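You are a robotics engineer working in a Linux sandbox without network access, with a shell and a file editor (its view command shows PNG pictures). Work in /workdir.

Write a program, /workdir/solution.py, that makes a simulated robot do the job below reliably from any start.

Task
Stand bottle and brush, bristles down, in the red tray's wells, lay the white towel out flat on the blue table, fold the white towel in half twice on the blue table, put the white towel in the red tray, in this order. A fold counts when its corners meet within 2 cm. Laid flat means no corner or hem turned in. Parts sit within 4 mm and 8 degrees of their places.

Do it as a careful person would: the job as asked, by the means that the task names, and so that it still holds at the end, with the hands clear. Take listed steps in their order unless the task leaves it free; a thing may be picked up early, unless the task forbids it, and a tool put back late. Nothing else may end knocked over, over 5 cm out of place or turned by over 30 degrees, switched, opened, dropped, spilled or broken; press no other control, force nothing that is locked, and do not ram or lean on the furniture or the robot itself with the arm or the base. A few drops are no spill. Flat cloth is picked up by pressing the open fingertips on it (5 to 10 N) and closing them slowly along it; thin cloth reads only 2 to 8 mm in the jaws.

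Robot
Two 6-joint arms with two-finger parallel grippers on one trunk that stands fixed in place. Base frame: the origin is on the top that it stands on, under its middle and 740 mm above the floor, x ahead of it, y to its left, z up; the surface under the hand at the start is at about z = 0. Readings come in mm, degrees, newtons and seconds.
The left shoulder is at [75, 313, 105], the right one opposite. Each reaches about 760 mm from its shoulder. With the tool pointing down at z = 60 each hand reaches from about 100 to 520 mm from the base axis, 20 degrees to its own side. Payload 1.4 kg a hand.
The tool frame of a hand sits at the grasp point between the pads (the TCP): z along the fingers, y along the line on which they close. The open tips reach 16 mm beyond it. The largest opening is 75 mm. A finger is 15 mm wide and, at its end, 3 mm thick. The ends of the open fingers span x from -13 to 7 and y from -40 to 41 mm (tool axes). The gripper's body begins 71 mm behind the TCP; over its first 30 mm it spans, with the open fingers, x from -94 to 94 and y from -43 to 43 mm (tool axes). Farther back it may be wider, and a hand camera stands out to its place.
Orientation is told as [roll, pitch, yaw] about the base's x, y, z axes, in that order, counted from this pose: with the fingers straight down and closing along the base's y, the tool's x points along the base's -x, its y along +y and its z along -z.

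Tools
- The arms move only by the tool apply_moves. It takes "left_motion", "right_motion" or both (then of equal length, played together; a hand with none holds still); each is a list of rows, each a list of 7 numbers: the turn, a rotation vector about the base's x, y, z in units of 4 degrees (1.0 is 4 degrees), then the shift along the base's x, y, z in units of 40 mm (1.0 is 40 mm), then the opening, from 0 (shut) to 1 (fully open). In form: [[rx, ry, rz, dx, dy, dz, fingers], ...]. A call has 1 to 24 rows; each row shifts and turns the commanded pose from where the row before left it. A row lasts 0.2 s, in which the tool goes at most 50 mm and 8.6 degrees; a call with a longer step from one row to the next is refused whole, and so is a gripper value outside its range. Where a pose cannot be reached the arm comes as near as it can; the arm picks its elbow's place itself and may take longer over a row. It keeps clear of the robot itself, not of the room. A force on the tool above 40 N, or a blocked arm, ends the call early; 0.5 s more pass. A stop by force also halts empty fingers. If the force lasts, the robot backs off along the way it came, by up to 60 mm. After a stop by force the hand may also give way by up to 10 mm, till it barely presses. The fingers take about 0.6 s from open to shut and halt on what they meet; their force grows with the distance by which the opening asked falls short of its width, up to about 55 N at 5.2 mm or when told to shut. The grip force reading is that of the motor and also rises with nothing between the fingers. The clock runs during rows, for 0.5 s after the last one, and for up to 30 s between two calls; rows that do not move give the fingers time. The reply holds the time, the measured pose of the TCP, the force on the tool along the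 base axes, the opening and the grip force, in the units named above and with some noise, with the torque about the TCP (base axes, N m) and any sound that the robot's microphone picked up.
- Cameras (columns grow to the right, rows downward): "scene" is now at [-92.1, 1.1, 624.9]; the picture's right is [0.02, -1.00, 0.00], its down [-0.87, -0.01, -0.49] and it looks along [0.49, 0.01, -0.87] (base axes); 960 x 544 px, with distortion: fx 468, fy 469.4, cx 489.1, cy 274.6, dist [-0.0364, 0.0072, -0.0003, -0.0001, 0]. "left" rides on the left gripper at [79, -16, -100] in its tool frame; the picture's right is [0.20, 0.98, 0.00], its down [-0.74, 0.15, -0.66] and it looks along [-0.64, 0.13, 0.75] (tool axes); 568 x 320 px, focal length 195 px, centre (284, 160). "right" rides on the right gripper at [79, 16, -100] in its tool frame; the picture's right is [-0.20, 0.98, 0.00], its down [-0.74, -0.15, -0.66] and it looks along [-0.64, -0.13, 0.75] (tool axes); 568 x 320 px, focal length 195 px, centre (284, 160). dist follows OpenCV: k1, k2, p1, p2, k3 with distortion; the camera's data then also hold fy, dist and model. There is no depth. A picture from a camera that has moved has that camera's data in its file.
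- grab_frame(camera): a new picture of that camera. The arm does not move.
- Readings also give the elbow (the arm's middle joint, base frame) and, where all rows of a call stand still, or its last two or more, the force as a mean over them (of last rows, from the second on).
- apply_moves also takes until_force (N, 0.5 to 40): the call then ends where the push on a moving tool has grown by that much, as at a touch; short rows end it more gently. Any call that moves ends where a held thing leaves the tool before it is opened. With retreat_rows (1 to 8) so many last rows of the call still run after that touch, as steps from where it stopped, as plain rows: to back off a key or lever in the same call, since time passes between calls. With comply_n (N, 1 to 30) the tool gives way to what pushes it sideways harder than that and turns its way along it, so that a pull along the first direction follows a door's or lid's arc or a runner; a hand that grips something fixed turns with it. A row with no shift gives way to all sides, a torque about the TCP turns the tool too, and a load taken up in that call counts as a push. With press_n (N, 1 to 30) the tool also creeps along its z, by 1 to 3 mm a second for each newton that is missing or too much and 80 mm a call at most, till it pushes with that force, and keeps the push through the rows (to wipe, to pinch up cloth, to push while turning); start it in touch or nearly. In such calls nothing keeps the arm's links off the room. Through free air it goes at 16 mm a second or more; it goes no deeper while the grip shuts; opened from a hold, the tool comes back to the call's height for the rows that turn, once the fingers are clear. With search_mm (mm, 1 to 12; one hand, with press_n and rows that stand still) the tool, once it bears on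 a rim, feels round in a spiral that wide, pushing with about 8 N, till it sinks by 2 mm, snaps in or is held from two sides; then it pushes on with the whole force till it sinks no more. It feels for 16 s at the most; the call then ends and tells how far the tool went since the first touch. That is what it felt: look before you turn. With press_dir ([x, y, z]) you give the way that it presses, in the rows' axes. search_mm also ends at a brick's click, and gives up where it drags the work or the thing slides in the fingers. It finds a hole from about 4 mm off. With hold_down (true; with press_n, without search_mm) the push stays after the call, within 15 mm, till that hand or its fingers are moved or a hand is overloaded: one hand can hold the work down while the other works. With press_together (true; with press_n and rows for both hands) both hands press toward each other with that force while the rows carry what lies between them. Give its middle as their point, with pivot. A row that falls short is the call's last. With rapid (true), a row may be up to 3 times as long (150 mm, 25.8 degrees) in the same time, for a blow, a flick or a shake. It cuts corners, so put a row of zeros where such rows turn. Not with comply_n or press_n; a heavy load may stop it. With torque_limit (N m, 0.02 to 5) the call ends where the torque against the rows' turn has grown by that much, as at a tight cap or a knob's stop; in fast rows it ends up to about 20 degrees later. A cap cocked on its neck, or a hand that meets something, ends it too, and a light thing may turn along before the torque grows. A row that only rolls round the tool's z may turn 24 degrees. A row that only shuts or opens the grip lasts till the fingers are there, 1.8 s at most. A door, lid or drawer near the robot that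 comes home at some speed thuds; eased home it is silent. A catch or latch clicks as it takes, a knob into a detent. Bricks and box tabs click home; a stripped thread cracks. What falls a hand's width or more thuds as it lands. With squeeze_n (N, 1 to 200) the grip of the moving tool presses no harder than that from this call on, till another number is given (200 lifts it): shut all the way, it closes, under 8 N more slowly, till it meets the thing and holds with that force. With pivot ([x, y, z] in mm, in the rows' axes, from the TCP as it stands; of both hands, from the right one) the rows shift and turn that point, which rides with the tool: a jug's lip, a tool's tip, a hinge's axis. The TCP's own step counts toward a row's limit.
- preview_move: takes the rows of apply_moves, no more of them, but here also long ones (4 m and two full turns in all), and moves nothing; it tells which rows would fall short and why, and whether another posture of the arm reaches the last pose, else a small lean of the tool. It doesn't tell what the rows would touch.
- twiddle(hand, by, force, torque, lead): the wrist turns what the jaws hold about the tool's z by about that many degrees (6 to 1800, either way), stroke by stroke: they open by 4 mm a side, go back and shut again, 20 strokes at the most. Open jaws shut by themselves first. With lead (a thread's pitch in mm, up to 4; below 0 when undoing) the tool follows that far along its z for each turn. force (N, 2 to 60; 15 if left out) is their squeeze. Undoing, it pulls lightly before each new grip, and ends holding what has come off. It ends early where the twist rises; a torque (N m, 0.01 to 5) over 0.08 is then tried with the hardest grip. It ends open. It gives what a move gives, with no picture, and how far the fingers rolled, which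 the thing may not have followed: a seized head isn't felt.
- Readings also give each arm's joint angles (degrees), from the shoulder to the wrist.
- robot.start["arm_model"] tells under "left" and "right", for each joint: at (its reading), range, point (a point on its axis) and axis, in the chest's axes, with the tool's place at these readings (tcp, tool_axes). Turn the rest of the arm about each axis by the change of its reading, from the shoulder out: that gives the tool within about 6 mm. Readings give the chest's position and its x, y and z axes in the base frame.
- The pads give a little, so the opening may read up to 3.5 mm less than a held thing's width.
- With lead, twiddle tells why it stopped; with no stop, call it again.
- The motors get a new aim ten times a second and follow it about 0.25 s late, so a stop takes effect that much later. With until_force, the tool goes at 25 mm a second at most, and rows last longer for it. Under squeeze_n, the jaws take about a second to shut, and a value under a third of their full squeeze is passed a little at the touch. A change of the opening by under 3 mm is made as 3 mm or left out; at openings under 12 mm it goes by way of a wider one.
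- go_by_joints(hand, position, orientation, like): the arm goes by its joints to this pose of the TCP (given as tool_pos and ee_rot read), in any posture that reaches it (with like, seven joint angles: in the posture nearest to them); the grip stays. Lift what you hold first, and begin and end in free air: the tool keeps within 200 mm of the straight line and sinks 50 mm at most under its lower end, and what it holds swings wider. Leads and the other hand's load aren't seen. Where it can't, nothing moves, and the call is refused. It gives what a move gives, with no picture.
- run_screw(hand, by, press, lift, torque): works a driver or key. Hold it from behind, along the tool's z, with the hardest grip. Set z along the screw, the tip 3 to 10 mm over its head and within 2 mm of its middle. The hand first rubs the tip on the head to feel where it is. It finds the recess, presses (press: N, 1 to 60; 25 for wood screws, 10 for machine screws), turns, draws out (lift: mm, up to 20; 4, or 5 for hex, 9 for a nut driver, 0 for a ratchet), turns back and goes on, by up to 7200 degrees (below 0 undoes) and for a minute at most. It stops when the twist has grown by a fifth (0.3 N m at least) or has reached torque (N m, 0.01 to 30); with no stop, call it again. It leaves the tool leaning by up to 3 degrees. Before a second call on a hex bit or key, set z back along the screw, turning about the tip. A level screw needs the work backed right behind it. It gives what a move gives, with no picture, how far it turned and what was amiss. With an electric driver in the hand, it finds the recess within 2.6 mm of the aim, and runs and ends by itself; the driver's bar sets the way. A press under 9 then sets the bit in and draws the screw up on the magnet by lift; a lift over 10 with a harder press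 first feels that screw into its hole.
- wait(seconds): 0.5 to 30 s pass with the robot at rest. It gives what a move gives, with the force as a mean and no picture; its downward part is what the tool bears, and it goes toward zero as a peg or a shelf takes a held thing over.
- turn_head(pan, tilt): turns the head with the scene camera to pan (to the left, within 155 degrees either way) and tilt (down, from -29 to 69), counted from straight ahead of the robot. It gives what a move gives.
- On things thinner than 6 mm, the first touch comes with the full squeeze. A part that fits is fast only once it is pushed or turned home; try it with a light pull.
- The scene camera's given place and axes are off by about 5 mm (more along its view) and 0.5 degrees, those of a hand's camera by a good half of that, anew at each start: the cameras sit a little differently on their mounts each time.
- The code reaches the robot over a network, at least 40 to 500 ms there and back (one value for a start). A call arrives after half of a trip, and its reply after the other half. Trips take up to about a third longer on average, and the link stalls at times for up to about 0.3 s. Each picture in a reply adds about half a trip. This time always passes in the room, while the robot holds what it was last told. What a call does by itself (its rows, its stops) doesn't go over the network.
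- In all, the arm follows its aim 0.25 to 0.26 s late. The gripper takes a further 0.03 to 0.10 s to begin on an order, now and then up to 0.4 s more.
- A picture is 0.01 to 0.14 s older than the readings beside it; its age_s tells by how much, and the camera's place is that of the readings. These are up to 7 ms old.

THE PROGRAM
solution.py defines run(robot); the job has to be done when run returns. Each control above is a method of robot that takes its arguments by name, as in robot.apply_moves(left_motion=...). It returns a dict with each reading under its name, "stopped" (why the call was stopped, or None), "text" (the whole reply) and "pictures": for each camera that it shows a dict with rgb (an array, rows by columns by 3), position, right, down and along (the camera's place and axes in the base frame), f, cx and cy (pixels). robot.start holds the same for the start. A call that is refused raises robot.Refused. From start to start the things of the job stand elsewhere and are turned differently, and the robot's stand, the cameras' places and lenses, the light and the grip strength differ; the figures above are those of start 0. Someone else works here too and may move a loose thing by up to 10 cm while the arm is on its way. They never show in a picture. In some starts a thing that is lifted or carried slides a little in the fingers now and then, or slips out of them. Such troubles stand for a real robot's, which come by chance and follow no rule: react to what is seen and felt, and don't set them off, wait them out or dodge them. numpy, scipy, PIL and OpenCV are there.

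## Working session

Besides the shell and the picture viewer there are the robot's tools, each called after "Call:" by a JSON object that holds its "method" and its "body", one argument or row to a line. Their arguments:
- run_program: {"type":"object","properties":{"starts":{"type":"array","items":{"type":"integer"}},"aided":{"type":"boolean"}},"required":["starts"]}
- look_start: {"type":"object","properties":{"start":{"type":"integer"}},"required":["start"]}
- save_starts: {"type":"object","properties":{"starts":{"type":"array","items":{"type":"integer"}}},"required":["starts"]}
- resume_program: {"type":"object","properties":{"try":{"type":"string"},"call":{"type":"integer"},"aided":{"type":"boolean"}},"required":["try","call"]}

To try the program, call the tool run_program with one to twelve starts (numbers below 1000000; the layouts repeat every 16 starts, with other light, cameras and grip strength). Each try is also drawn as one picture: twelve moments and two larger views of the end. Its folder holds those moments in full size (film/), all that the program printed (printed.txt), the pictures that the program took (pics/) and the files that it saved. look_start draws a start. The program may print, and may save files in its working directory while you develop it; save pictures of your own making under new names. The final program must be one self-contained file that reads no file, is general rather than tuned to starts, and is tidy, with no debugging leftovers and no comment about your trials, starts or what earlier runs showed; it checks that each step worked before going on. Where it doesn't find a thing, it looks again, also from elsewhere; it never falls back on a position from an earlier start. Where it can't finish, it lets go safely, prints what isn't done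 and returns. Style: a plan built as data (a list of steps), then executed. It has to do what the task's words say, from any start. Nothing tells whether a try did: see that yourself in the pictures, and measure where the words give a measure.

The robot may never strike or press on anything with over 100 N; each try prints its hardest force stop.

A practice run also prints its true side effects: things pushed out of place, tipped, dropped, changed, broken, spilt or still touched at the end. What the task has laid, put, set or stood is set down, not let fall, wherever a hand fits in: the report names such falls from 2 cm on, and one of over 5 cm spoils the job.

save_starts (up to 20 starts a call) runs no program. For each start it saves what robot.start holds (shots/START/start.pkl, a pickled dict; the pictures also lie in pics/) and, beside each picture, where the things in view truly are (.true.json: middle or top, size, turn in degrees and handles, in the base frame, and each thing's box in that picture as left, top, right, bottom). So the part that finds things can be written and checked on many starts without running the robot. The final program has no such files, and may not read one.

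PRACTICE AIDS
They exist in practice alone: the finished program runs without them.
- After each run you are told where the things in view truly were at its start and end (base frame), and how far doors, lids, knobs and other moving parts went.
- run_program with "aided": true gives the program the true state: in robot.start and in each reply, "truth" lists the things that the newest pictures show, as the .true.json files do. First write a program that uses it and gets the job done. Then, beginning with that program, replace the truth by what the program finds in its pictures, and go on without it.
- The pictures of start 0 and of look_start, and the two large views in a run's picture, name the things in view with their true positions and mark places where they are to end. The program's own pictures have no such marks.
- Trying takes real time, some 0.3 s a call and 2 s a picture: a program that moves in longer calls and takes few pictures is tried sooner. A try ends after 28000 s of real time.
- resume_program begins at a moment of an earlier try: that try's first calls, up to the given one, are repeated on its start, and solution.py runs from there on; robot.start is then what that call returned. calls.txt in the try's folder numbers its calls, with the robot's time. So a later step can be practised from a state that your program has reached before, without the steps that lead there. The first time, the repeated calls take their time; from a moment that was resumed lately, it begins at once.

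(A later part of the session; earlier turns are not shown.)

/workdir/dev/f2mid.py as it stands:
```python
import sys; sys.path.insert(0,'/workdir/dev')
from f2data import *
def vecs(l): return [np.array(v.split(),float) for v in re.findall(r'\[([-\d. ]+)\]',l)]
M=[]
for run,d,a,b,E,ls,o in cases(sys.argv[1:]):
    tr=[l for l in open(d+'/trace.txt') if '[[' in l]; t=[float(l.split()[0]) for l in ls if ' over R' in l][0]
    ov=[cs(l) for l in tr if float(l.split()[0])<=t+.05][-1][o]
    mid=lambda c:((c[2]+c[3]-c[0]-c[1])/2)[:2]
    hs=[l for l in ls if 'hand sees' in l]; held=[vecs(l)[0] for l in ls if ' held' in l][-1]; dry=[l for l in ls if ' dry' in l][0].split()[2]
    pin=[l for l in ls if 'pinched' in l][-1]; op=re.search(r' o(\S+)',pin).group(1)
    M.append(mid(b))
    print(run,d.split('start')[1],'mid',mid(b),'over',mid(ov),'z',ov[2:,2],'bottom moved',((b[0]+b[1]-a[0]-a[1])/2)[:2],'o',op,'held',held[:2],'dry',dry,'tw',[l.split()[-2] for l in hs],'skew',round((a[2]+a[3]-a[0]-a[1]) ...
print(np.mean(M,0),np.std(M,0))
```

Call:
{"method": "run_program", "body": {
  "starts": [164,165,166,167,168,169,170,171,172,173,174,175],
  "aided": true
}}

```text
start 164: the program ran to its end; ended at 371 s after 236 calls; force stops 0; side effects: none; picture: runs/079_start164/film.png
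truly, at the start (base frame, mm): green spotter bottle middle [413.0, 335.0, 62.0], turned -110.0 degrees; tamping brush middle [459.0, 2.0, 53.0], turned 8.0 degrees; white towel middle [270.0, -149.0, 9.0], its own corners [[302.0, -236.0, 9.0], [442.0, 22.0, 19.0], [127.0, -39.0, 3.0], [149.0, -328.0, 3.0]], 67% lying open; blue table top [265.0, 10.0, 0.0], turned -90.0 degrees; red tray top [265.0, 168.0, 4.0], turned 90.0 degrees; red tray middle [265.0, 200.0, 18.0], turned 90.0 degrees; red carpet disc middle [291.0, -570.0, 24.0], turned 90.0 degrees; blue carpet disc middle [237.0, -570.0, 24.0], turned 90.0 degrees; disc stand middle [210.0, -570.0, 9.0], turned 90.0 degrees; green carpet disc middle [183.0, -570.0, 24.0], turned 90.0 degrees; clear press plate middle [255.0, 830.0, 20.0], turned 90.0 degrees; clear press plate middle [165.0, 830.0, 20.0], turned 90.0 degrees; plate board middle [165.0, 830.0, 9.0], turned 90.0 degrees; collecting vial middle [300.0, -665.0, 28.0], turned 90.0 degrees; yellow carpet disc middle [129.0, -570.0, 24.0], turned 90.0 degrees; collecting vial middle [248.0, -665.0, 28.0], turned 90.0 degrees
truly, at the end (base frame, mm): green spotter bottle middle [220.0, 331.0, 66.0], turned -70.0 degrees; tamping brush middle [311.0, 332.0, 57.0], turned 90.0 degrees; white towel middle [250.0, -336.0, 12.0], its own corners [[277.0, -440.0, 10.0], [350.0, -440.0, 3.0], [297.0, -417.0, 8.0], [272.0, -448.0, 13.0]], 33% lying open; blue table top [265.0, 10.0, 0.0], turned -90.0 degrees; red tray top [265.0, 167.0, 4.0], turned 90.0 degrees; white extractor lid middle [65.0, -745.0, 21.0], turned 90.0 degrees; leaflet middle [-109.0, -870.0, 133.0], turned 90.0 degrees; collecting vial middle [196.0, -665.0, 28.0], turned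 90.0 degrees; clear press plate middle [75.0, 830.0, 20.0], turned 90.0 degrees; residue extractor middle [222.0, -860.0, 46.0], turned 90.0 degrees; collecting vial middle [248.0, -665.0, 28.0], turned 90.0 degrees; green carpet disc middle [183.0, -570.0, 24.0], turned 90.0 degrees; plate board middle [165.0, 830.0, 9.0], turned 90.0 degrees; disc stand middle [210.0, -570.0, 9.0], turned 90.0 degrees; blue carpet disc middle [237.0, -570.0, 24.0], turned 90.0 degrees; collecting vial middle [300.0, -665.0, 28.0], turned 90.0 degrees
fold the towel in half: a hand was stopped while it carried the towel
Not done: fold the towel in half again; put the towel in the tray

start 165: the program ran to its end; ended at 417 s after 283 calls; force stops 0; side effects: none; picture: runs/079_start165/film.png
truly, at the start (base frame, mm): green spotter bottle middle [493.0, -15.0, 62.0], turned -85.0 degrees; tamping brush middle [527.0, 221.0, 53.0], turned -32.0 degrees; white towel middle [319.0, -284.0, 9.0], its own corners [[321.0, -377.0, 9.0], [538.0, -178.0, 18.0], [219.0, -135.0, 3.0], [147.0, -416.0, 3.0]], 67% lying open; blue table top [265.0, -40.0, 0.0], turned -90.0 degrees; red tray top [265.0, 118.0, 4.0], turned 90.0 degrees; red tray middle [265.0, 150.0, 18.0], turned 90.0 degrees; red carpet disc middle [291.0, -620.0, 24.0], turned 90.0 degrees; blue carpet disc middle [237.0, -620.0, 24.0], turned 90.0 degrees; disc stand middle [210.0, -620.0, 9.0], turned 90.0 degrees; green carpet disc middle [183.0, -620.0, 24.0], turned 90.0 degrees; yellow carpet disc middle [129.0, -620.0, 24.0], turned 90.0 degrees; collecting vial middle [300.0, -715.0, 28.0], turned 90.0 degrees
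truly, at the end (base frame, mm): green spotter bottle middle [220.0, 280.0, 66.0], turned -110.0 degrees; tamping brush middle [310.0, 281.0, 57.0], turned -91.0 degrees; white towel middle [257.0, 132.0, 17.0], its own corners [[330.0, 30.0, 12.0], [327.0, 38.0, 7.0], [328.0, 37.0, 27.0], [334.0, 31.0, 17.0]], 26% lying open; blue table top [265.0, -40.0, 0.0], turned -90.0 degrees; red tray top [265.0, 117.0, 4.0], turned 90.0 degrees; white extractor lid middle [65.0, -795.0, 21.0], turned 90.0 degrees; collecting vial middle [144.0, -715.0, 28.0], turned 90.0 degrees; clear press plate middle [75.0, 780.0, 20.0], turned 90.0 degrees; leaflet middle [-109.0, -920.0, 133.0], turned 90.0 degrees; collecting vial middle [196.0, -715.0, 28.0], turned 90.0 degrees; yellow carpet disc middle [129.0, -620.0, 24.0], turned 90.0 degrees; plate board middle [165.0, 780.0, 9.0], turned 90.0 degrees; green carpet disc middle [183.0, -620.0, 24.0], turned 90.0 degrees; collecting vial middle [248.0, -715.0, 28.0], turned 90.0 degrees; residue extractor middle [222.0, -910.0, 46.0], turned 90.0 degrees; disc stand middle [210.0, -620.0, 9.0], turned 90.0 degrees

start 166: the program ran to its end; ended at 370 s after 251 calls; force stops 0; side effects: none; picture: runs/079_start166/film.png
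truly, at the start (base frame, mm): green spotter bottle middle [431.0, 157.0, 62.0], turned 112.0 degrees; tamping brush middle [498.0, 232.0, 53.0], turned -131.0 degrees; white towel middle [336.0, -199.0, 9.0], its own corners [[324.0, -291.0, 9.0], [569.0, -129.0, 18.0], [260.0, -36.0, 3.0], [146.0, -302.0, 3.0]], 67% lying open; blue table top [265.0, 10.0, 0.0], turned -90.0 degrees; red tray top [265.0, 168.0, 4.0], turned 90.0 degrees; red tray middle [265.0, 200.0, 18.0], turned 90.0 degrees; red carpet disc middle [291.0, -570.0, 24.0], turned 90.0 degrees; blue carpet disc middle [237.0, -570.0, 24.0], turned 90.0 degrees; disc stand middle [210.0, -570.0, 9.0], turned 90.0 degrees; green carpet disc middle [183.0, -570.0, 24.0], turned 90.0 degrees; collecting vial middle [300.0, -665.0, 28.0], turned 90.0 degrees; yellow carpet disc middle [129.0, -570.0, 24.0], turned 90.0 degrees; collecting vial middle [248.0, -665.0, 28.0], turned 90.0 degrees; collecting vial middle [196.0, -665.0, 28.0], turned 90.0 degrees
truly, at the end (base frame, mm): green spotter bottle middle [220.0, 331.0, 66.0], turned 88.0 degrees; tamping brush middle [311.0, 332.0, 57.0], turned -90.0 degrees; white towel middle [267.0, 176.0, 16.0], its own corners [[346.0, 78.0, 8.0], [353.0, 94.0, 7.0], [344.0, 83.0, 26.0], [350.0, 84.0, 17.0]], 28% lying open; blue table top [265.0, 10.0, 0.0], turned -90.0 degrees; red tray top [265.0, 168.0, 4.0], turned 90.0 degrees; white extractor lid middle [65.0, -745.0, 21.0], turned 90.0 degrees; leaflet middle [-109.0, -870.0, 133.0], turned 90.0 degrees; collecting vial middle [144.0, -665.0, 28.0], turned 90.0 degrees; collecting vial middle [196.0, -665.0, 28.0], turned 90.0 degrees; residue extractor middle [222.0, -860.0, 46.0], turned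 90.0 degrees; yellow carpet disc middle [129.0, -570.0, 24.0], turned 90.0 degrees; collecting vial middle [248.0, -665.0, 28.0], turned 90.0 degrees; green carpet disc middle [183.0, -570.0, 24.0], turned 90.0 degrees; disc stand middle [210.0, -570.0, 9.0], turned 90.0 degrees; blue carpet disc middle [237.0, -570.0, 24.0], turned 90.0 degrees; collecting vial middle [300.0, -665.0, 28.0], turned 90.0 degrees

start 167: the program ran to its end; ended at 397 s after 262 calls; force stops 0; side effects: none; picture: runs/079_start167/film.png
truly, at the start (base frame, mm): green spotter bottle middle [450.0, 3.0, 62.0], turned 151.0 degrees; tamping brush middle [516.0, 230.0, 53.0], turned -33.0 degrees; white towel middle [265.0, -324.0, 9.0], its own corners [[280.0, -415.0, 9.0], [468.0, -189.0, 18.0], [146.0, -188.0, 3.0], [112.0, -476.0, 3.0]], 67% lying open; blue table top [265.0, -90.0, 0.0], turned -90.0 degrees; red tray top [265.0, 68.0, 4.0], turned 90.0 degrees; red tray middle [265.0, 100.0, 18.0], turned 90.0 degrees; red carpet disc middle [291.0, -670.0, 24.0], turned 90.0 degrees; blue carpet disc middle [237.0, -670.0, 24.0], turned 90.0 degrees; disc stand middle [210.0, -670.0, 9.0], turned 90.0 degrees; green carpet disc middle [183.0, -670.0, 24.0], turned 90.0 degrees
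truly, at the end (base frame, mm): green spotter bottle middle [221.0, 231.0, 66.0], turned 110.0 degrees; tamping brush middle [311.0, 231.0, 57.0], turned -89.0 degrees; white towel middle [262.0, 87.0, 17.0], its own corners [[339.0, -10.0, 13.0], [334.0, -7.0, 7.0], [345.0, 3.0, 27.0], [345.0, -6.0, 16.0]], 27% lying open; blue table top [265.0, -90.0, 0.0], turned -90.0 degrees; red tray top [265.0, 68.0, 4.0], turned 90.0 degrees; clear press plate middle [75.0, 730.0, 20.0], turned 90.0 degrees; white extractor lid middle [65.0, -845.0, 21.0], turned 90.0 degrees; collecting vial middle [144.0, -765.0, 28.0], turned 90.0 degrees; yellow carpet disc middle [129.0, -670.0, 24.0], turned 90.0 degrees; plate board middle [165.0, 730.0, 9.0], turned 90.0 degrees; collecting vial middle [196.0, -765.0, 28.0], turned 90.0 degrees; leaflet middle [-109.0, -970.0, 133.0], turned 90.0 degrees; green carpet disc middle [183.0, -670.0, 24.0], turned 90.0 degrees; clear press plate middle [255.0, 730.0, 20.0], turned 90.0 degrees; collecting vial middle [248.0, -765.0, 28.0], turned 90.0 degrees; disc stand middle [210.0, -670.0, 9.0], turned 90.0 degrees

start 168: the program ran to its end; ended at 580 s after 328 calls; force stops 0; side effects: none; picture: runs/079_start168/film.png
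truly, at the start (base frame, mm): green spotter bottle middle [464.0, 70.0, 62.0], turned -161.0 degrees; tamping brush middle [482.0, 248.0, 53.0], turned 1.0 degrees; white towel middle [281.0, -312.0, 9.0], its own corners [[329.0, -391.0, 9.0], [418.0, -111.0, 18.0], [119.0, -232.0, 3.0], [197.0, -511.0, 3.0]], 66% lying open; blue table top [265.0, -90.0, 0.0], turned -90.0 degrees; red tray top [265.0, 68.0, 4.0], turned 90.0 degrees; red tray middle [265.0, 100.0, 18.0], turned 90.0 degrees; red carpet disc middle [291.0, -670.0, 24.0], turned 90.0 degrees; blue carpet disc middle [237.0, -670.0, 24.0], turned 90.0 degrees; disc stand middle [210.0, -670.0, 9.0], turned 90.0 degrees; green carpet disc middle [183.0, -670.0, 24.0], turned 90.0 degrees
truly, at the end (base frame, mm): green spotter bottle middle [221.0, 230.0, 66.0], turned -120.0 degrees; tamping brush middle [310.0, 231.0, 57.0], turned -88.0 degrees; white towel middle [256.0, 92.0, 17.0], its own corners [[340.0, 8.0, 8.0], [326.0, -4.0, 11.0], [339.0, -2.0, 14.0], [340.0, 5.0, 26.0]], 25% lying open; blue table top [265.0, -90.0, 0.0], turned -90.0 degrees; red tray top [265.0, 68.0, 4.0], turned 90.0 degrees; clear press plate middle [75.0, 730.0, 20.0], turned 90.0 degrees; collecting vial middle [144.0, -765.0, 28.0], turned 90.0 degrees; white extractor lid middle [65.0, -845.0, 21.0], turned 90.0 degrees; yellow carpet disc middle [129.0, -670.0, 24.0], turned 90.0 degrees; collecting vial middle [196.0, -765.0, 28.0], turned 90.0 degrees; plate board middle [165.0, 730.0, 9.0], turned 90.0 degrees; green carpet disc middle [183.0, -670.0, 24.0], turned 90.0 degrees; disc stand middle [210.0, -670.0, 9.0], turned 90.0 degrees; collecting vial middle [248.0, -765.0, 28.0], turned 90.0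 degrees; blue carpet disc middle [237.0, -670.0, 24.0], turned 90.0 degrees; leaflet middle [-109.0, -970.0, 133.0], turned 90.0 degrees

start 169: the program ran to its end; ended at 424 s after 274 calls; force stops 0; side effects: none; picture: runs/079_start169/film.png
truly, at the start (base frame, mm): green spotter bottle middle [423.0, 122.0, 62.0], turned -107.0 degrees; tamping brush middle [537.0, 190.0, 53.0], turned 138.0 degrees; white towel middle [300.0, -242.0, 9.0], its own corners [[330.0, -330.0, 9.0], [477.0, -75.0, 18.0], [160.0, -129.0, 3.0], [175.0, -418.0, 3.0]], 66% lying open; blue table top [265.0, 10.0, 0.0], turned -90.0 degrees; red tray top [265.0, 168.0, 4.0], turned 90.0 degrees; red tray middle [265.0, 200.0, 18.0], turned 90.0 degrees; red carpet disc middle [291.0, -570.0, 24.0], turned 90.0 degrees; blue carpet disc middle [237.0, -570.0, 24.0], turned 90.0 degrees; disc stand middle [210.0, -570.0, 9.0], turned 90.0 degrees; green carpet disc middle [183.0, -570.0, 24.0], turned 90.0 degrees; collecting vial middle [300.0, -665.0, 28.0], turned 90.0 degrees; yellow carpet disc middle [129.0, -570.0, 24.0], turned 90.0 degrees; collecting vial middle [248.0, -665.0, 28.0], turned 90.0 degrees; collecting vial middle [196.0, -665.0, 28.0], turned 90.0 degrees
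truly, at the end (base frame, mm): green spotter bottle middle [221.0, 332.0, 66.0], turned -127.0 degrees; tamping brush middle [311.0, 332.0, 57.0], turned 90.0 degrees; white towel middle [275.0, 166.0, 17.0], its own corners [[345.0, 60.0, 14.0], [342.0, 59.0, 7.0], [340.0, 72.0, 25.0], [338.0, 61.0, 19.0]], 27% lying open; blue table top [265.0, 10.0, 0.0], turned -90.0 degrees; red tray top [265.0, 168.0, 4.0], turned 90.0 degrees; white extractor lid middle [65.0, -745.0, 21.0], turned 90.0 degrees; collecting vial middle [144.0, -665.0, 28.0], turned 90.0 degrees; leaflet middle [-109.0, -870.0, 133.0], turned 90.0 degrees; collecting vial middle [196.0, -665.0, 28.0], turned 90.0 degrees; yellow carpet disc middle [129.0, -570.0, 24.0], turned 90.0 degrees; residue extractor middle [222.0, -860.0, 46.0], turned 90.0 degrees; collecting vial middle [248.0, -665.0, 28.0], turned 90.0 degrees; green carpet disc middle [183.0, -570.0, 24.0], turned 90.0 degrees; plate board middle [165.0, 830.0, 9.0], turned 90.0 degrees; disc stand middle [210.0, -570.0, 9.0], turned 90.0 degrees; blue carpet disc middle [237.0, -570.0, 24.0], turned 90.0 degrees

start 170: the program ran to its end; ended at 459 s after 279 calls; force stops 0; side effects: none; picture: runs/079_start170/film.png
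truly, at the start (base frame, mm): green spotter bottle middle [436.0, 232.0, 62.0], turned 79.0 degrees; tamping brush middle [416.0, 381.0, 53.0], turned 150.0 degrees; white towel middle [277.0, -216.0, 9.0], its own corners [[331.0, -292.0, 9.0], [397.0, -5.0, 18.0], [109.0, -149.0, 3.0], [209.0, -421.0, 3.0]], 67% lying open; blue table top [265.0, 10.0, 0.0], turned -90.0 degrees; red tray top [265.0, 168.0, 4.0], turned 90.0 degrees; red tray middle [265.0, 200.0, 18.0], turned 90.0 degrees; red carpet disc middle [291.0, -570.0, 24.0], turned 90.0 degrees; blue carpet disc middle [237.0, -570.0, 24.0], turned 90.0 degrees; clear press plate middle [255.0, 830.0, 20.0], turned 90.0 degrees; disc stand middle [210.0, -570.0, 9.0], turned 90.0 degrees; clear press plate middle [165.0, 830.0, 20.0], turned 90.0 degrees; plate board middle [165.0, 830.0, 9.0], turned 90.0 degrees; green carpet disc middle [183.0, -570.0, 24.0], turned 90.0 degrees; clear press plate middle [75.0, 830.0, 20.0], turned 90.0 degrees; collecting vial middle [300.0, -665.0, 28.0], turned 90.0 degrees; yellow carpet disc middle [129.0, -570.0, 24.0], turned 90.0 degrees
truly, at the end (base frame, mm): green spotter bottle middle [220.0, 335.0, 66.0], turned 46.0 degrees; tamping brush middle [310.0, 335.0, 57.0], turned 90.0 degrees; white towel middle [265.0, 188.0, 16.0], its own corners [[323.0, 86.0, 12.0], [323.0, 90.0, 7.0], [345.0, 97.0, 21.0], [337.0, 74.0, 12.0]], 30% lying open; blue table top [265.0, 10.0, 0.0], turned -90.0 degrees; red tray top [265.0, 172.0, 4.0], turned 90.0 degrees; white extractor lid middle [65.0, -745.0, 21.0], turned 90.0 degrees; collecting vial middle [144.0, -665.0, 28.0], turned 90.0 degrees; leaflet middle [-109.0, -870.0, 133.0], turned 90.0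 degrees; collecting vial middle [196.0, -665.0, 28.0], turned 90.0 degrees; clear press plate middle [75.0, 830.0, 20.0], turned 90.0 degrees; yellow carpet disc middle [129.0, -570.0, 24.0], turned 90.0 degrees; residue extractor middle [222.0, -860.0, 46.0], turned 90.0 degrees; collecting vial middle [248.0, -665.0, 28.0], turned 90.0 degrees; green carpet disc middle [183.0, -570.0, 24.0], turned 90.0 degrees; plate board middle [165.0, 830.0, 9.0], turned 90.0 degrees; disc stand middle [210.0, -570.0, 9.0], turned 90.0 degrees

start 171: the program ran to its end; ended at 488 s after 280 calls; force stops 0; side effects: none; picture: runs/079_start171/film.png
truly, at the start (base frame, mm): green spotter bottle middle [423.0, 241.0, 62.0], turned -60.0 degrees; tamping brush middle [512.0, 304.0, 53.0], turned 76.0 degrees; white towel middle [294.0, -281.0, 9.0], its own corners [[349.0, -356.0, 9.0], [411.0, -68.0, 18.0], [125.0, -217.0, 3.0], [230.0, -487.0, 3.0]], 67% lying open; blue table top [265.0, -40.0, 0.0], turned -90.0 degrees; red tray top [265.0, 118.0, 4.0], turned 90.0 degrees; red tray middle [265.0, 150.0, 18.0], turned 90.0 degrees; red carpet disc middle [291.0, -620.0, 24.0], turned 90.0 degrees; blue carpet disc middle [237.0, -620.0, 24.0], turned 90.0 degrees; disc stand middle [210.0, -620.0, 9.0], turned 90.0 degrees; green carpet disc middle [183.0, -620.0, 24.0], turned 90.0 degrees; yellow carpet disc middle [129.0, -620.0, 24.0], turned 90.0 degrees; collecting vial middle [300.0, -715.0, 28.0], turned 90.0 degrees
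truly, at the end (base frame, mm): green spotter bottle middle [220.0, 281.0, 66.0], turned -20.0 degrees; tamping brush middle [310.0, 282.0, 57.0], turned 90.0 degrees; white towel middle [266.0, 129.0, 17.0], its own corners [[344.0, 27.0, 10.0], [347.0, 42.0, 7.0], [340.0, 41.0, 26.0], [345.0, 30.0, 17.0]], 26% lying open; blue table top [265.0, -40.0, 0.0], turned -90.0 degrees; red tray top [265.0, 118.0, 4.0], turned 90.0 degrees; white extractor lid middle [65.0, -795.0, 21.0], turned 90.0 degrees; collecting vial middle [144.0, -715.0, 28.0], turned 90.0 degrees; leaflet middle [-109.0, -920.0, 133.0], turned 90.0 degrees; clear press plate middle [75.0, 780.0, 20.0], turned 90.0 degrees; yellow carpet disc middle [129.0, -620.0, 24.0], turned 90.0 degrees; collecting vial middle [196.0, -715.0, 28.0], turned 90.0 degrees; plate board middle [165.0, 780.0, 9.0], turned 90.0 degrees; green carpet disc middle [183.0, -620.0, 24.0], turned 90.0 degrees; collecting vial middle [248.0, -715.0, 28.0], turned 90.0 degrees; residue extractor middle [222.0, -910.0, 46.0], turned 90.0 degrees; clear press plate middle [255.0, 780.0, 20.0], turned 90.0 degrees

start 172: the program ran to its end; ended at 391 s after 243 calls; force stops 0; side effects: none; picture: runs/079_start172/film.png
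truly, at the start (base frame, mm): green spotter bottle middle [416.0, 241.0, 62.0], turned -156.0 degrees; tamping brush middle [432.0, 111.0, 53.0], turned -105.0 degrees; white towel middle [322.0, -236.0, 9.0], its own corners [[321.0, -329.0, 9.0], [544.0, -138.0, 18.0], [227.0, -83.0, 3.0], [146.0, -362.0, 3.0]], 67% lying open; blue table top [265.0, 10.0, 0.0], turned -90.0 degrees; red tray top [265.0, 168.0, 4.0], turned 90.0 degrees; red tray middle [265.0, 200.0, 18.0], turned 90.0 degrees; red carpet disc middle [291.0, -570.0, 24.0], turned 90.0 degrees; blue carpet disc middle [237.0, -570.0, 24.0], turned 90.0 degrees; disc stand middle [210.0, -570.0, 9.0], turned 90.0 degrees; green carpet disc middle [183.0, -570.0, 24.0], turned 90.0 degrees; collecting vial middle [300.0, -665.0, 28.0], turned 90.0 degrees; yellow carpet disc middle [129.0, -570.0, 24.0], turned 90.0 degrees; collecting vial middle [248.0, -665.0, 28.0], turned 90.0 degrees; collecting vial middle [196.0, -665.0, 28.0], turned 90.0 degrees
truly, at the end (base frame, mm): green spotter bottle middle [220.0, 331.0, 66.0], turned 169.0 degrees; tamping brush middle [311.0, 331.0, 57.0], turned -89.0 degrees; white towel middle [266.0, 181.0, 17.0], its own corners [[345.0, 84.0, 12.0], [350.0, 95.0, 7.0], [343.0, 89.0, 27.0], [349.0, 90.0, 17.0]], 27% lying open; blue table top [265.0, 10.0, 0.0], turned -90.0 degrees; red tray top [265.0, 168.0, 4.0], turned 90.0 degrees; white extractor lid middle [65.0, -745.0, 21.0], turned 90.0 degrees; leaflet middle [-109.0, -870.0, 133.0], turned 90.0 degrees; collecting vial middle [144.0, -665.0, 28.0], turned 90.0 degrees; collecting vial middle [196.0, -665.0, 28.0], turned 90.0 degrees; residue extractor middle [222.0, -860.0, 46.0],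 turned 90.0 degrees; yellow carpet disc middle [129.0, -570.0, 24.0], turned 90.0 degrees; collecting vial middle [248.0, -665.0, 28.0], turned 90.0 degrees; green carpet disc middle [183.0, -570.0, 24.0], turned 90.0 degrees; disc stand middle [210.0, -570.0, 9.0], turned 90.0 degrees; blue carpet disc middle [237.0, -570.0, 24.0], turned 90.0 degrees; collecting vial middle [300.0, -665.0, 28.0], turned 90.0 degrees

start 173: the program ran to its end; ended at 516 s after 294 calls; force stops 0; side effects: none; picture: runs/079_start173/film.png
truly, at the start (base frame, mm): green spotter bottle middle [494.0, 352.0, 62.0], turned -1.0 degrees; tamping brush middle [427.0, 180.0, 53.0], turned 75.0 degrees; white towel middle [329.0, -194.0, 9.0], its own corners [[340.0, -286.0, 9.0], [536.0, -66.0, 18.0], [214.0, -54.0, 3.0], [171.0, -341.0, 3.0]], 67% lying open; blue table top [265.0, 10.0, 0.0], turned -90.0 degrees; red tray top [265.0, 168.0, 4.0], turned 90.0 degrees; red tray middle [265.0, 200.0, 18.0], turned 90.0 degrees; red carpet disc middle [291.0, -570.0, 24.0], turned 90.0 degrees; blue carpet disc middle [237.0, -570.0, 24.0], turned 90.0 degrees; disc stand middle [210.0, -570.0, 9.0], turned 90.0 degrees; clear press plate middle [255.0, 830.0, 20.0], turned 90.0 degrees; green carpet disc middle [183.0, -570.0, 24.0], turned 90.0 degrees; clear press plate middle [165.0, 830.0, 20.0], turned 90.0 degrees; plate board middle [165.0, 830.0, 9.0], turned 90.0 degrees; collecting vial middle [300.0, -665.0, 28.0], turned 90.0 degrees; yellow carpet disc middle [129.0, -570.0, 24.0], turned 90.0 degrees; clear press plate middle [75.0, 830.0, 20.0], turned 90.0 degrees
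truly, at the end (base frame, mm): green spotter bottle middle [220.0, 333.0, 66.0], turned 37.0 degrees; tamping brush middle [311.0, 332.0, 57.0], turned 90.0 degrees; white towel middle [264.0, 176.0, 17.0], its own corners [[356.0, 92.0, 8.0], [355.0, 112.0, 7.0], [355.0, 104.0, 30.0], [360.0, 103.0, 10.0]], 26% lying open; blue table top [265.0, 10.0, 0.0], turned -90.0 degrees; red tray top [265.0, 169.0, 4.0], turned 90.0 degrees; white extractor lid middle [65.0, -745.0, 21.0], turned 90.0 degrees; leaflet middle [-109.0, -870.0, 133.0], turned 90.0 degrees; collecting vial middle [144.0, -665.0, 28.0], turned 90.0 degrees; clear press plate middle [75.0, 830.0, 20.0], turned 90.0 degrees; collecting vial middle [196.0, -665.0, 28.0], turned 90.0 degrees; residue extractor middle [222.0, -860.0, 46.0], turned 90.0 degrees; yellow carpet disc middle [129.0, -570.0, 24.0], turned 90.0 degrees; plate board middle [165.0, 830.0, 9.0], turned 90.0 degrees; collecting vial middle [248.0, -665.0, 28.0], turned 90.0 degrees; green carpet disc middle [183.0, -570.0, 24.0], turned 90.0 degrees; disc stand middle [210.0, -570.0, 9.0], turned 90.0 degrees

start 174: the program ran to its end; ended at 375 s after 258 calls; force stops 0; side effects: none; picture: runs/079_start174/film.png
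truly, at the start (base frame, mm): green spotter bottle middle [414.0, 442.0, 62.0], turned -119.0 degrees; tamping brush middle [508.0, 315.0, 53.0], turned 20.0 degrees; white towel middle [238.0, -129.0, 9.0], its own corners [[279.0, -212.0, 9.0], [391.0, 60.0, 18.0], [83.0, -36.0, 3.0], [138.0, -321.0, 3.0]], 67% lying open; blue table top [265.0, 60.0, 0.0], turned -90.0 degrees; red tray top [265.0, 218.0, 4.0], turned 90.0 degrees; red carpet disc middle [291.0, -520.0, 24.0], turned 90.0 degrees; red tray middle [265.0, 250.0, 18.0], turned 90.0 degrees; blue carpet disc middle [237.0, -520.0, 24.0], turned 90.0 degrees; disc stand middle [210.0, -520.0, 9.0], turned 90.0 degrees; green carpet disc middle [183.0, -520.0, 24.0], turned 90.0 degrees; collecting vial middle [300.0, -615.0, 28.0], turned 90.0 degrees; yellow carpet disc middle [129.0, -520.0, 24.0], turned 90.0 degrees; collecting vial middle [248.0, -615.0, 28.0], turned 90.0 degrees; clear press plate middle [165.0, 880.0, 20.0], turned 90.0 degrees; clear press plate middle [255.0, 880.0, 20.0], turned 90.0 degrees; plate board middle [165.0, 880.0, 9.0], turned 90.0 degrees
truly, at the end (base frame, mm): green spotter bottle middle [221.0, 382.0, 66.0], turned -80.0 degrees; tamping brush middle [311.0, 382.0, 57.0], turned 90.0 degrees; white towel middle [259.0, 223.0, 16.0], its own corners [[321.0, 114.0, 9.0], [324.0, 129.0, 7.0], [336.0, 127.0, 23.0], [338.0, 125.0, 11.0]], 28% lying open; blue table top [265.0, 60.0, 0.0], turned -90.0 degrees; red tray top [265.0, 218.0, 4.0], turned 90.0 degrees; leaflet middle [-109.0, -820.0, 133.0], turned 90.0 degrees; white extractor lid middle [65.0, -695.0, 21.0], turned 90.0 degrees; collecting vial middle [144.0, -615.0, 28.0], turned 90.0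 degrees; residue extractor middle [222.0, -810.0, 46.0], turned 90.0 degrees; collecting vial middle [196.0, -615.0, 28.0], turned 90.0 degrees; clear press plate middle [75.0, 880.0, 20.0], turned 90.0 degrees; yellow carpet disc middle [129.0, -520.0, 24.0], turned 90.0 degrees; plate board middle [165.0, 880.0, 9.0], turned 90.0 degrees; collecting vial middle [248.0, -615.0, 28.0], turned 90.0 degrees; green carpet disc middle [183.0, -520.0, 24.0], turned 90.0 degrees; collecting vial middle [300.0, -615.0, 28.0], turned 90.0 degrees

start 175: the program ran to its end; ended at 536 s after 320 calls; force stops 0; side effects: none; picture: runs/079_start175/film.png
truly, at the start (base frame, mm): green spotter bottle middle [537.0, 229.0, 62.0], turned -44.0 degrees; tamping brush middle [499.0, 307.0, 53.0], turned 177.0 degrees; white towel middle [246.0, -147.0, 9.0], its own corners [[295.0, -226.0, 9.0], [380.0, 56.0, 18.0], [83.0, -69.0, 3.0], [165.0, -348.0, 3.0]], 67% lying open; blue table top [265.0, 110.0, 0.0], turned -90.0 degrees; red tray top [265.0, 268.0, 4.0], turned 90.0 degrees; red tray middle [265.0, 300.0, 18.0], turned 90.0 degrees; red carpet disc middle [291.0, -470.0, 24.0], turned 90.0 degrees; disc stand middle [210.0, -470.0, 9.0], turned 90.0 degrees; green carpet disc middle [183.0, -470.0, 24.0], turned 90.0 degrees; collecting vial middle [300.0, -565.0, 28.0], turned 90.0 degrees; collecting vial middle [248.0, -565.0, 28.0], turned 90.0 degrees; yellow carpet disc middle [129.0, -470.0, 24.0], turned 90.0 degrees; collecting vial middle [196.0, -565.0, 28.0], turned 90.0 degrees; collecting vial middle [144.0, -565.0, 28.0], turned 90.0 degrees
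truly, at the end (base frame, mm): green spotter bottle middle [221.0, 432.0, 66.0], turned -51.0 degrees; tamping brush middle [311.0, 431.0, 57.0], turned 90.0 degrees; white towel middle [268.0, 278.0, 16.0], its own corners [[355.0, 186.0, 8.0], [356.0, 204.0, 7.0], [358.0, 195.0, 26.0], [360.0, 199.0, 17.0]], 27% lying open; blue table top [265.0, 110.0, 0.0], turned -90.0 degrees; red tray top [265.0, 268.0, 4.0], turned 90.0 degrees; leaflet middle [-109.0, -770.0, 133.0], turned 90.0 degrees; white extractor lid middle [65.0, -645.0, 21.0], turned 90.0 degrees; residue extractor middle [222.0, -760.0, 46.0], turned 90.0 degrees; collecting vial middle [144.0, -565.0, 28.0], turned 90.0 degrees; collecting vial middle [196.0, -565.0, 28.0], turned 90.0 degrees; collecting vial middle [248.0, -565.0, 28.0], turned 90.0 degrees; yellow carpet disc middle [129.0, -470.0, 24.0], turned 90.0 degrees; green carpet disc middle [183.0, -470.0, 24.0], turned 90.0 degrees; collecting vial middle [300.0, -565.0, 28.0], turned 90.0 degrees; disc stand middle [210.0, -470.0, 9.0], turned 90.0 degrees; blue carpet disc middle [237.0, -470.0, 24.0], turned 90.0 degrees
fold the towel in half: a hand was stopped while it carried the towel
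```

```bash
cd /workdir; python3 dev/f1tr.py 079; python3 dev/f2data.py 079; python3 dev/f2mid.py 079; python3 dev/scoop.py 079; grep -h " hem " runs/079*/notes.txt; grep -h " more " runs/079*/notes.txt | tr '\n' ' '
```

```text
079 169 l e [ 1. -4.] over [-15.  -4.  28.] open [ 1. -4. 10.] tips-seen [ -9. -28.  26.] tips-true [-2. -9.] rot [10. -9.] o 2.2 held [ 18. -15.] bot [0. 0.] at [453. -23.] 1
079 170 l e [  2. -10.] over [-12.  -9.  21.] open [  2. -10.  11.] tips-seen [-12. -29.  26.] tips-true [-11. -25.] rot [ 13. -10.] o 2.2 held [ 16. -17.] bot [-1.  0.] at [473. -12.] 1
079 167 l e [ 4. -5.] over [-13.   1.  15.] open [ 4. -5. 12.] tips-seen [ -6. -28.  30.] tips-true [-13. -21.] rot [ 27. -24.] o 2.0 held [ 18. -14.] bot [ 2. -1.] at [ 483. -124.] 1
079 165 l e [ 5. -6.] over [-13.  -2.  22.] open [ 5. -6. 14.] tips-seen [ -6. -29.  30.] tips-true [-14. -14.] rot [ 18. -17.] o 2.3 held [ 16. -18.] bot [0. 0.] at [466. -78.] 1
079 168 l e [ 5. -5.] over [-13.  -1.  19.] open [ 5. -5. 11.] tips-seen [ -9. -29.  33.] tips-true [-12. -20.] rot [ 26. -25.] o 2.2 held [ 16. -16.] bot [0. 0.] at [ 464. -137.] 1
079 174 l e [  5. -12.] over [-11.  -7.  24.] open [  5. -12.  13.] tips-seen [ -6. -30.  30.] tips-true [-15. -27.] rot [ 11. -10.] o 2.2 held [ 20. -11.] bot [-1.  0.] at [481.  18.] 1
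079 172 l e [  6. -16.] over [-10. -11.  18.] open [  5. -16.  16.] tips-seen [-12. -29.  28.] tips-true [-11. -34.] rot [ 15. -11.] o 2.4 held [ 17. -13.] bot [ 0. -1.] at [477. -10.] 1
079 175 l e [  6. -16.] over [ -9. -17.  22.] open [  6. -16.  12.] tips-seen [-10. -30.  24.] tips-true [ -9. -28.] rot [ 8. -4.] o 2.4 held [ 20. -16.] bot [0. 0.] at [498.  85.] 1
079 166 l e [  8. -18.] over [ -6. -19.  16.] open [  8. -18.  12.] tips-seen [-10. -30.  26.] tips-true [ -2. -35.] rot [10. -7.] o 2.4 held [ 16. -12.] bot [0. 0.] at [445.   5.] 1
079 171 l e [11. -9.] over [-6. -9. 18.] open [11. -9. 12.] tips-seen [ -4. -29.  30.] tips-true [ -5. -31.] rot [ 21. -18.] o 2.2 held [ 14. -15.] bot [ 1. -1.] at [474. -61.] 1
079 173 l e [ 11. -18.] over [ -6. -13.  21.] open [ 11. -18.  14.] tips-seen [-11. -30.  30.] tips-true [ -0. -45.] rot [ 16. -11.] o 2.4 held [ 16. -17.] bot [0. 0.] at [464. -11.] 1
079 168 r e [-9. -4.] over [-24.  -6.  23.] open [-9. -4.  9.] tips-seen [-7. 10. 24.] tips-true [-20.  -7.] rot [ 8. -3.] o 2.4 held [16. 20.] bot [-1.  0.] at [ 506. -551.] 1
079 166 r e [ -6. -10.] over [-18. -13.  16.] open [ -6. -10.  15.] tips-seen [-10.   9.  18.] tips-true [-18.   4.] rot [-0.  0.] o 2.4 held [14. 23.] bot [ 1. -1.] at [ 495. -412.] 1
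079 173 r e [ -1. -10.] over [-12.  -9.  14.] open [ -1. -10.  11.] tips-seen [-8.  8. 20.] tips-true [-13.   9.] rot [-0.  0.] o 2.4 held [14. 22.] bot [1. 0.] at [ 466. -432.] 2
079 174 r e [ -1. -10.] over [ -9. -10.  17.] open [ -1. -10.  15.] tips-seen [-10.   8.  18.] tips-true [-15.  14.] rot [0. 0.] o 2.2 held [14. 19.] bot [0. 0.] at [ 496. -400.] 1
079 175 r e [-1. -7.] over [-12. -10.  13.] open [-1. -7. 14.] tips-seen [-8.  9. 18.] tips-true [-7.  1.] rot [ 0. -0.] o 2.4 held [15. 20.] bot [1. 0.] at [ 512. -336.] 1
079 172 r e [ 1. -5.] over [ 1. -4.  5.] open [ 1. -5.  8.] tips-seen [-7.  9. 18.] tips-true [-9.  9.] rot [ 0. -0.] o 1.4 held [14. 21.] bot [ 0. -2.] at [ 465. -428.] 1
079 171 r e [ 2. -8.] over [-3. -8. 12.] open [ 2. -8.  8.] tips-seen [-7.  8. 20.] tips-true [-7. 10.] rot [ 0. -0.] o 2.4 held [13. 23.] bot [0. 0.] at [ 475. -483.] 1
079 170 r e [4. 1.] over [-8.  2. 19.] open [ 4.  1. 11.] tips-seen [-9.  9. 19.] tips-true [-11.   7.] rot [-0. -0.] o 2.2 held [20. 18.] bot [0. 0.] at [ 471. -433.] 2
079 165 r e [ 5. -2.] over [-6. -4. 17.] open [ 5. -2. 14.] tips-seen [-8.  9. 20.] tips-true [-7.  9.] rot [-0.  0.] o 2.3 held [15. 20.] bot [0. 0.] at [ 460. -498.] 2
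079 167 r e [ 6. -5.] over [-9. -8. 19.] open [ 6. -5. 11.] tips-seen [-8.  9. 20.] tips-true [-7. 18.] rot [ 1. -1.] o 2.4 held [17. 18.] bot [1. 1.] at [ 474. -542.] 1
079 169 r e [6. 0.] over [-7. -6. 13.] open [ 6.  0. 13.] tips-seen [-8.  4. 17.] tips-true [-6.  2.] rot [ 0. -0.] o 2.2 held [15. 19.] bot [ 0. -3.] at [ 481. -440.] 1
079 164 before R [-74.   1.] L [-79.  -7.] after R [-73.   0.] L [-25. -31.] gain -38.0 z [ 3. 10. 13.  8.] S 78 own 40
079 165 before R [ 5. -2.] L [ 5. -6.] after R [ 6. -3.] L [  7. -12.] gain -18.0 z [ 3.  8. 14. 23.] S 14 own 14
079 166 before R [ -8. -10.] L [  5. -17.] after R [ -5. -11.] L [ 9. -4.] gain -21.0 z [ 3.  8. 14. 22.] S 13 own 10
079 167 before R [ 5. -4.] L [ 3. -6.] after R [ 7. -4.] L [  3. -11.] gain -17.0 z [ 3.  8. 14. 22.] S 11 own 11
079 168 before R [-9. -3.] L [ 5. -5.] after R [-9. -4.] L [ 4. -4.] gain -9.0 z [ 3.  8. 11. 22.] S 15 own 6
079 169 before R [ 5. -1.] L [ 0. -4.] after R [ 7. -1.] L [  0. -14.] gain -18.0 z [ 3.  9. 13. 20.] S 14 own 14
079 170 before R [3. 0.] L [  1. -10.] after R [ 4. -1.] L [ -5. -11.] gain -21.0 z [ 3.  8. 10. 20.] S 18 own 12
079 171 before R [ 1. -8.] L [10. -9.] after R [ 1. -8.] L [10. -9.] gain -18.0 z [ 3.  8. 13. 22.] S 16 own 13
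079 172 before R [-1. -4.] L [  3. -14.] after R [-2. -4.] L [ 9. -5.] gain -19.0 z [ 3.  8. 13. 24.] S 10 own 10
079 173 before R [ -2. -11.] L [ 11. -17.] after R [  0. -11.] L [13. -5.] gain -22.0 z [ 4.  9. 14. 24.] S 14 own 14
079 174 before R [ -2. -10.] L [  4. -12.] after R [ 0. -9.] L [ 5. -7.] gain -19.0 z [ 3.  7. 12. 21.] S 12 own 9
079 175 before R [-2. -7.] L [  6. -16.] after R [ 1. -7.] L [7. 1.] gain -15.0 z [ 3. 10. 14. 22.] S 14 own 7
0 (np.float64(0.243), [0.083, 0.243], -3, -2)
2 (np.float64(0.246), [0.083, 0.246], -3, -2)
3 (np.float64(0.272), [0.089, 0.271], -3, 0)
4 (np.float64(0.299), [0.101, 0.29], -3, -2)
5 (np.float64(0.349), [0.128, 0.338], -2, 0)
079 164 mid [-29.    7.5] over [-29.5  11. ] z [35.  8.] bottom moved [1.5 2.5] o 6.0 held [ -2.1 -27.4] dry 13.0 tw ['2', '0', '0'] skew 10 S 78
079 165 mid [-1.5  1.5] over [-6.5  4.5] z [19. 40.] bottom moved [1.5 2.5] o 4.0 held [  1.2 -24.1] dry 11.0 tw ['-4', '2', '2'] skew 8 S 14
079 166 mid [-6.   0.5] over [-11.    4.5] z [20. 40.] bottom moved [2.5 2.5] o 4.3 held [ -1.8 -20.5] dry 8.0 tw ['0', '0', '0'] skew -2 S 13
079 167 mid [3.  0.5] over [-2.  4.] z [22. 41.] bottom moved [1. 3.] o 6.1 held [ -4.4 -21.4] dry 14.0 tw ['-4', '2', '2'] skew 19 S 11
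079 168 mid [  0.5 -11. ] over [-17.5  23. ] z [42. 40.] bottom moved [-1.   3.5] o 4.2 held [ -2.6 -25.5] dry 11.5 tw ['-6', '-6', '-6'] skew -3 S 15
079 169 mid [-6.5  0.5] over [-8.  1.] z [16. 22.] bottom moved [4. 3.] o 6.8 held [ -2.4 -22.4] dry 10.0 tw ['-4', '0', '2'] skew 8 S 14
079 170 mid [13.5 -6. ] over [10.5  0.5] z [39. 44.] bottom moved [-3.5 -0.5] o 4.0 held [ -2.8 -23. ] dry 11.0 tw ['0', '0', '2'] skew 9 S 18
079 171 mid [-7.5  0.5] over [-10.5   2. ] z [22. 29.] bottom moved [2. 6.] o 4.0 held [ -4.9 -22.2] dry 12.5 tw ['-4', '-2', '-2'] skew 6 S 16
079 172 mid [-1.5 -0.5] over [-8.  2.] z [19. 38.] bottom moved [0.5 3. ] o 4.2 held [ -1.3 -21.9] dry 14.5 tw ['-2', '2', '2'] skew 17 S 10
079 173 mid [-2.5  0. ] over [-8.   2.5] z [20. 39.] bottom moved [-1.  3.] o 4.1 held [ -1.5 -21.5] dry 13.5 tw ['-2', '0', '0'] skew 4 S 14
079 174 mid [ 2.5 -3. ] over [-0.5  0. ] z [25. 34.] bottom moved [0.  2.5] o 6.7 held [ -2.4 -22.2] dry 17.0 tw ['0', '0', '2'] skew 14 S 12
079 175 mid [5. 7.] over [4.  6.5] z [14. 23.] bottom moved [1.5 1. ] o 3.4 held [  1.3 -23.1] dry 8.0 tw ['-4', '-2', '-4'] skew 0 S 14
[-2.5 -0.2] [9.7 4.8]
079 164 floor 22.6 dz 24 28 7 0 2 push 0 4 depth 162 o 7.4 [[112, 18], [462, 162], [283, 347]]
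079 165 floor 44.8 dz 1 1 1 2 -12 push 0 0 depth 199 o 8.9 [[-3, -5], [2, -1], [3, -7]]
079 166 floor 38.0 dz 1 1 1 2 -12 push 0 0 depth 203 o 7.2 [[-2, -5], [1, -3], [4, -8]]
079 167 floor 42.8 dz 1 2 2 2 -10 push 0 1 depth 190 o 8.2 [[-2, 1], [3, 8], [6, 6]]
079 168 floor 41.9 dz 1 2 1 1 -11 push -0 0 depth 182 o 8.4 [[-5, -8], [1, 5], [5, 5]]
079 169 floor 24.4 dz 1 2 1 1 -10 push -4 -5 depth 193 o 8.4 [[-4, 2], [-1, 9], [1, 6]]
079 170 floor 34.6 dz 1 1 1 2 -9 push 0 0 depth 209 o 5.6 [[-4, -3], [1, -4], [4, 8]]
079 171 floor 46.4 dz 1 2 2 2 -10 push 0 3 depth 200 o 6.6 [[-4, -7], [0, -4], [5, -2]]
079 172 floor 45.4 dz 1 2 2 2 -9 push 0 0 depth 192 o 8.8 [[-3, -7], [-3, 0], [0, -6]]
079 173 floor 41.5 dz 1 2 2 3 -9 push 0 3 depth 187 o 8.4 [[1, -9], [1, -1], [9, -5]]
079 174 floor 51.3 dz 1 1 2 2 -10 push -0 -1 depth 187 o 8.5 [[-3, -6], [9, 7], [12, 2]]
079 175 floor 34.8 dz 1 1 1 2 -10 push 0 1 depth 197 o 7.5 [[-2, -11], [-5, -9], [0, -12]]
 266.6 hem 16.0 14.0 -3.0
 218.7 hem 11.5 14.8 -0.7
 245.7 hem 13.5 11.600000000000001 -2.3
 398.6 hem 11.0 13.200000000000003 -4.2
 268.1 hem 13.5 13.200000000000003 1.6
 295.1 hem 12.5 13.200000000000003 0.8
 308.0 hem 12.5 13.200000000000003 -5.4
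 228.4 hem 13.0 14.8 0.4
 330.0 hem 15.0 14.8 2.8
 225.6 hem 17.0 13.200000000000003 1.9
 362.9 hem 12.5 14.8 -1.7
 406.7 more 16.0  407.8 more 28.0  359.8 more 20.0  361.1 more 32.0  385.4 more 18.0  386.8 more 28.0  567.2 more 18.0  568.7 more 26.0  411.6 more 20.0  413.2 more 34.0  446.7 more 36.0  448.6 more 52.0  474.2 more 24.0  476.1 more 32.0  375.1 more 18.0  376.7 more 24.0  501.6 more 24.0  503.7 more 36.0  364.8 more 2.0  365.8 more 4.0  523.7 more 22.0  525.4 more 40.0 
```

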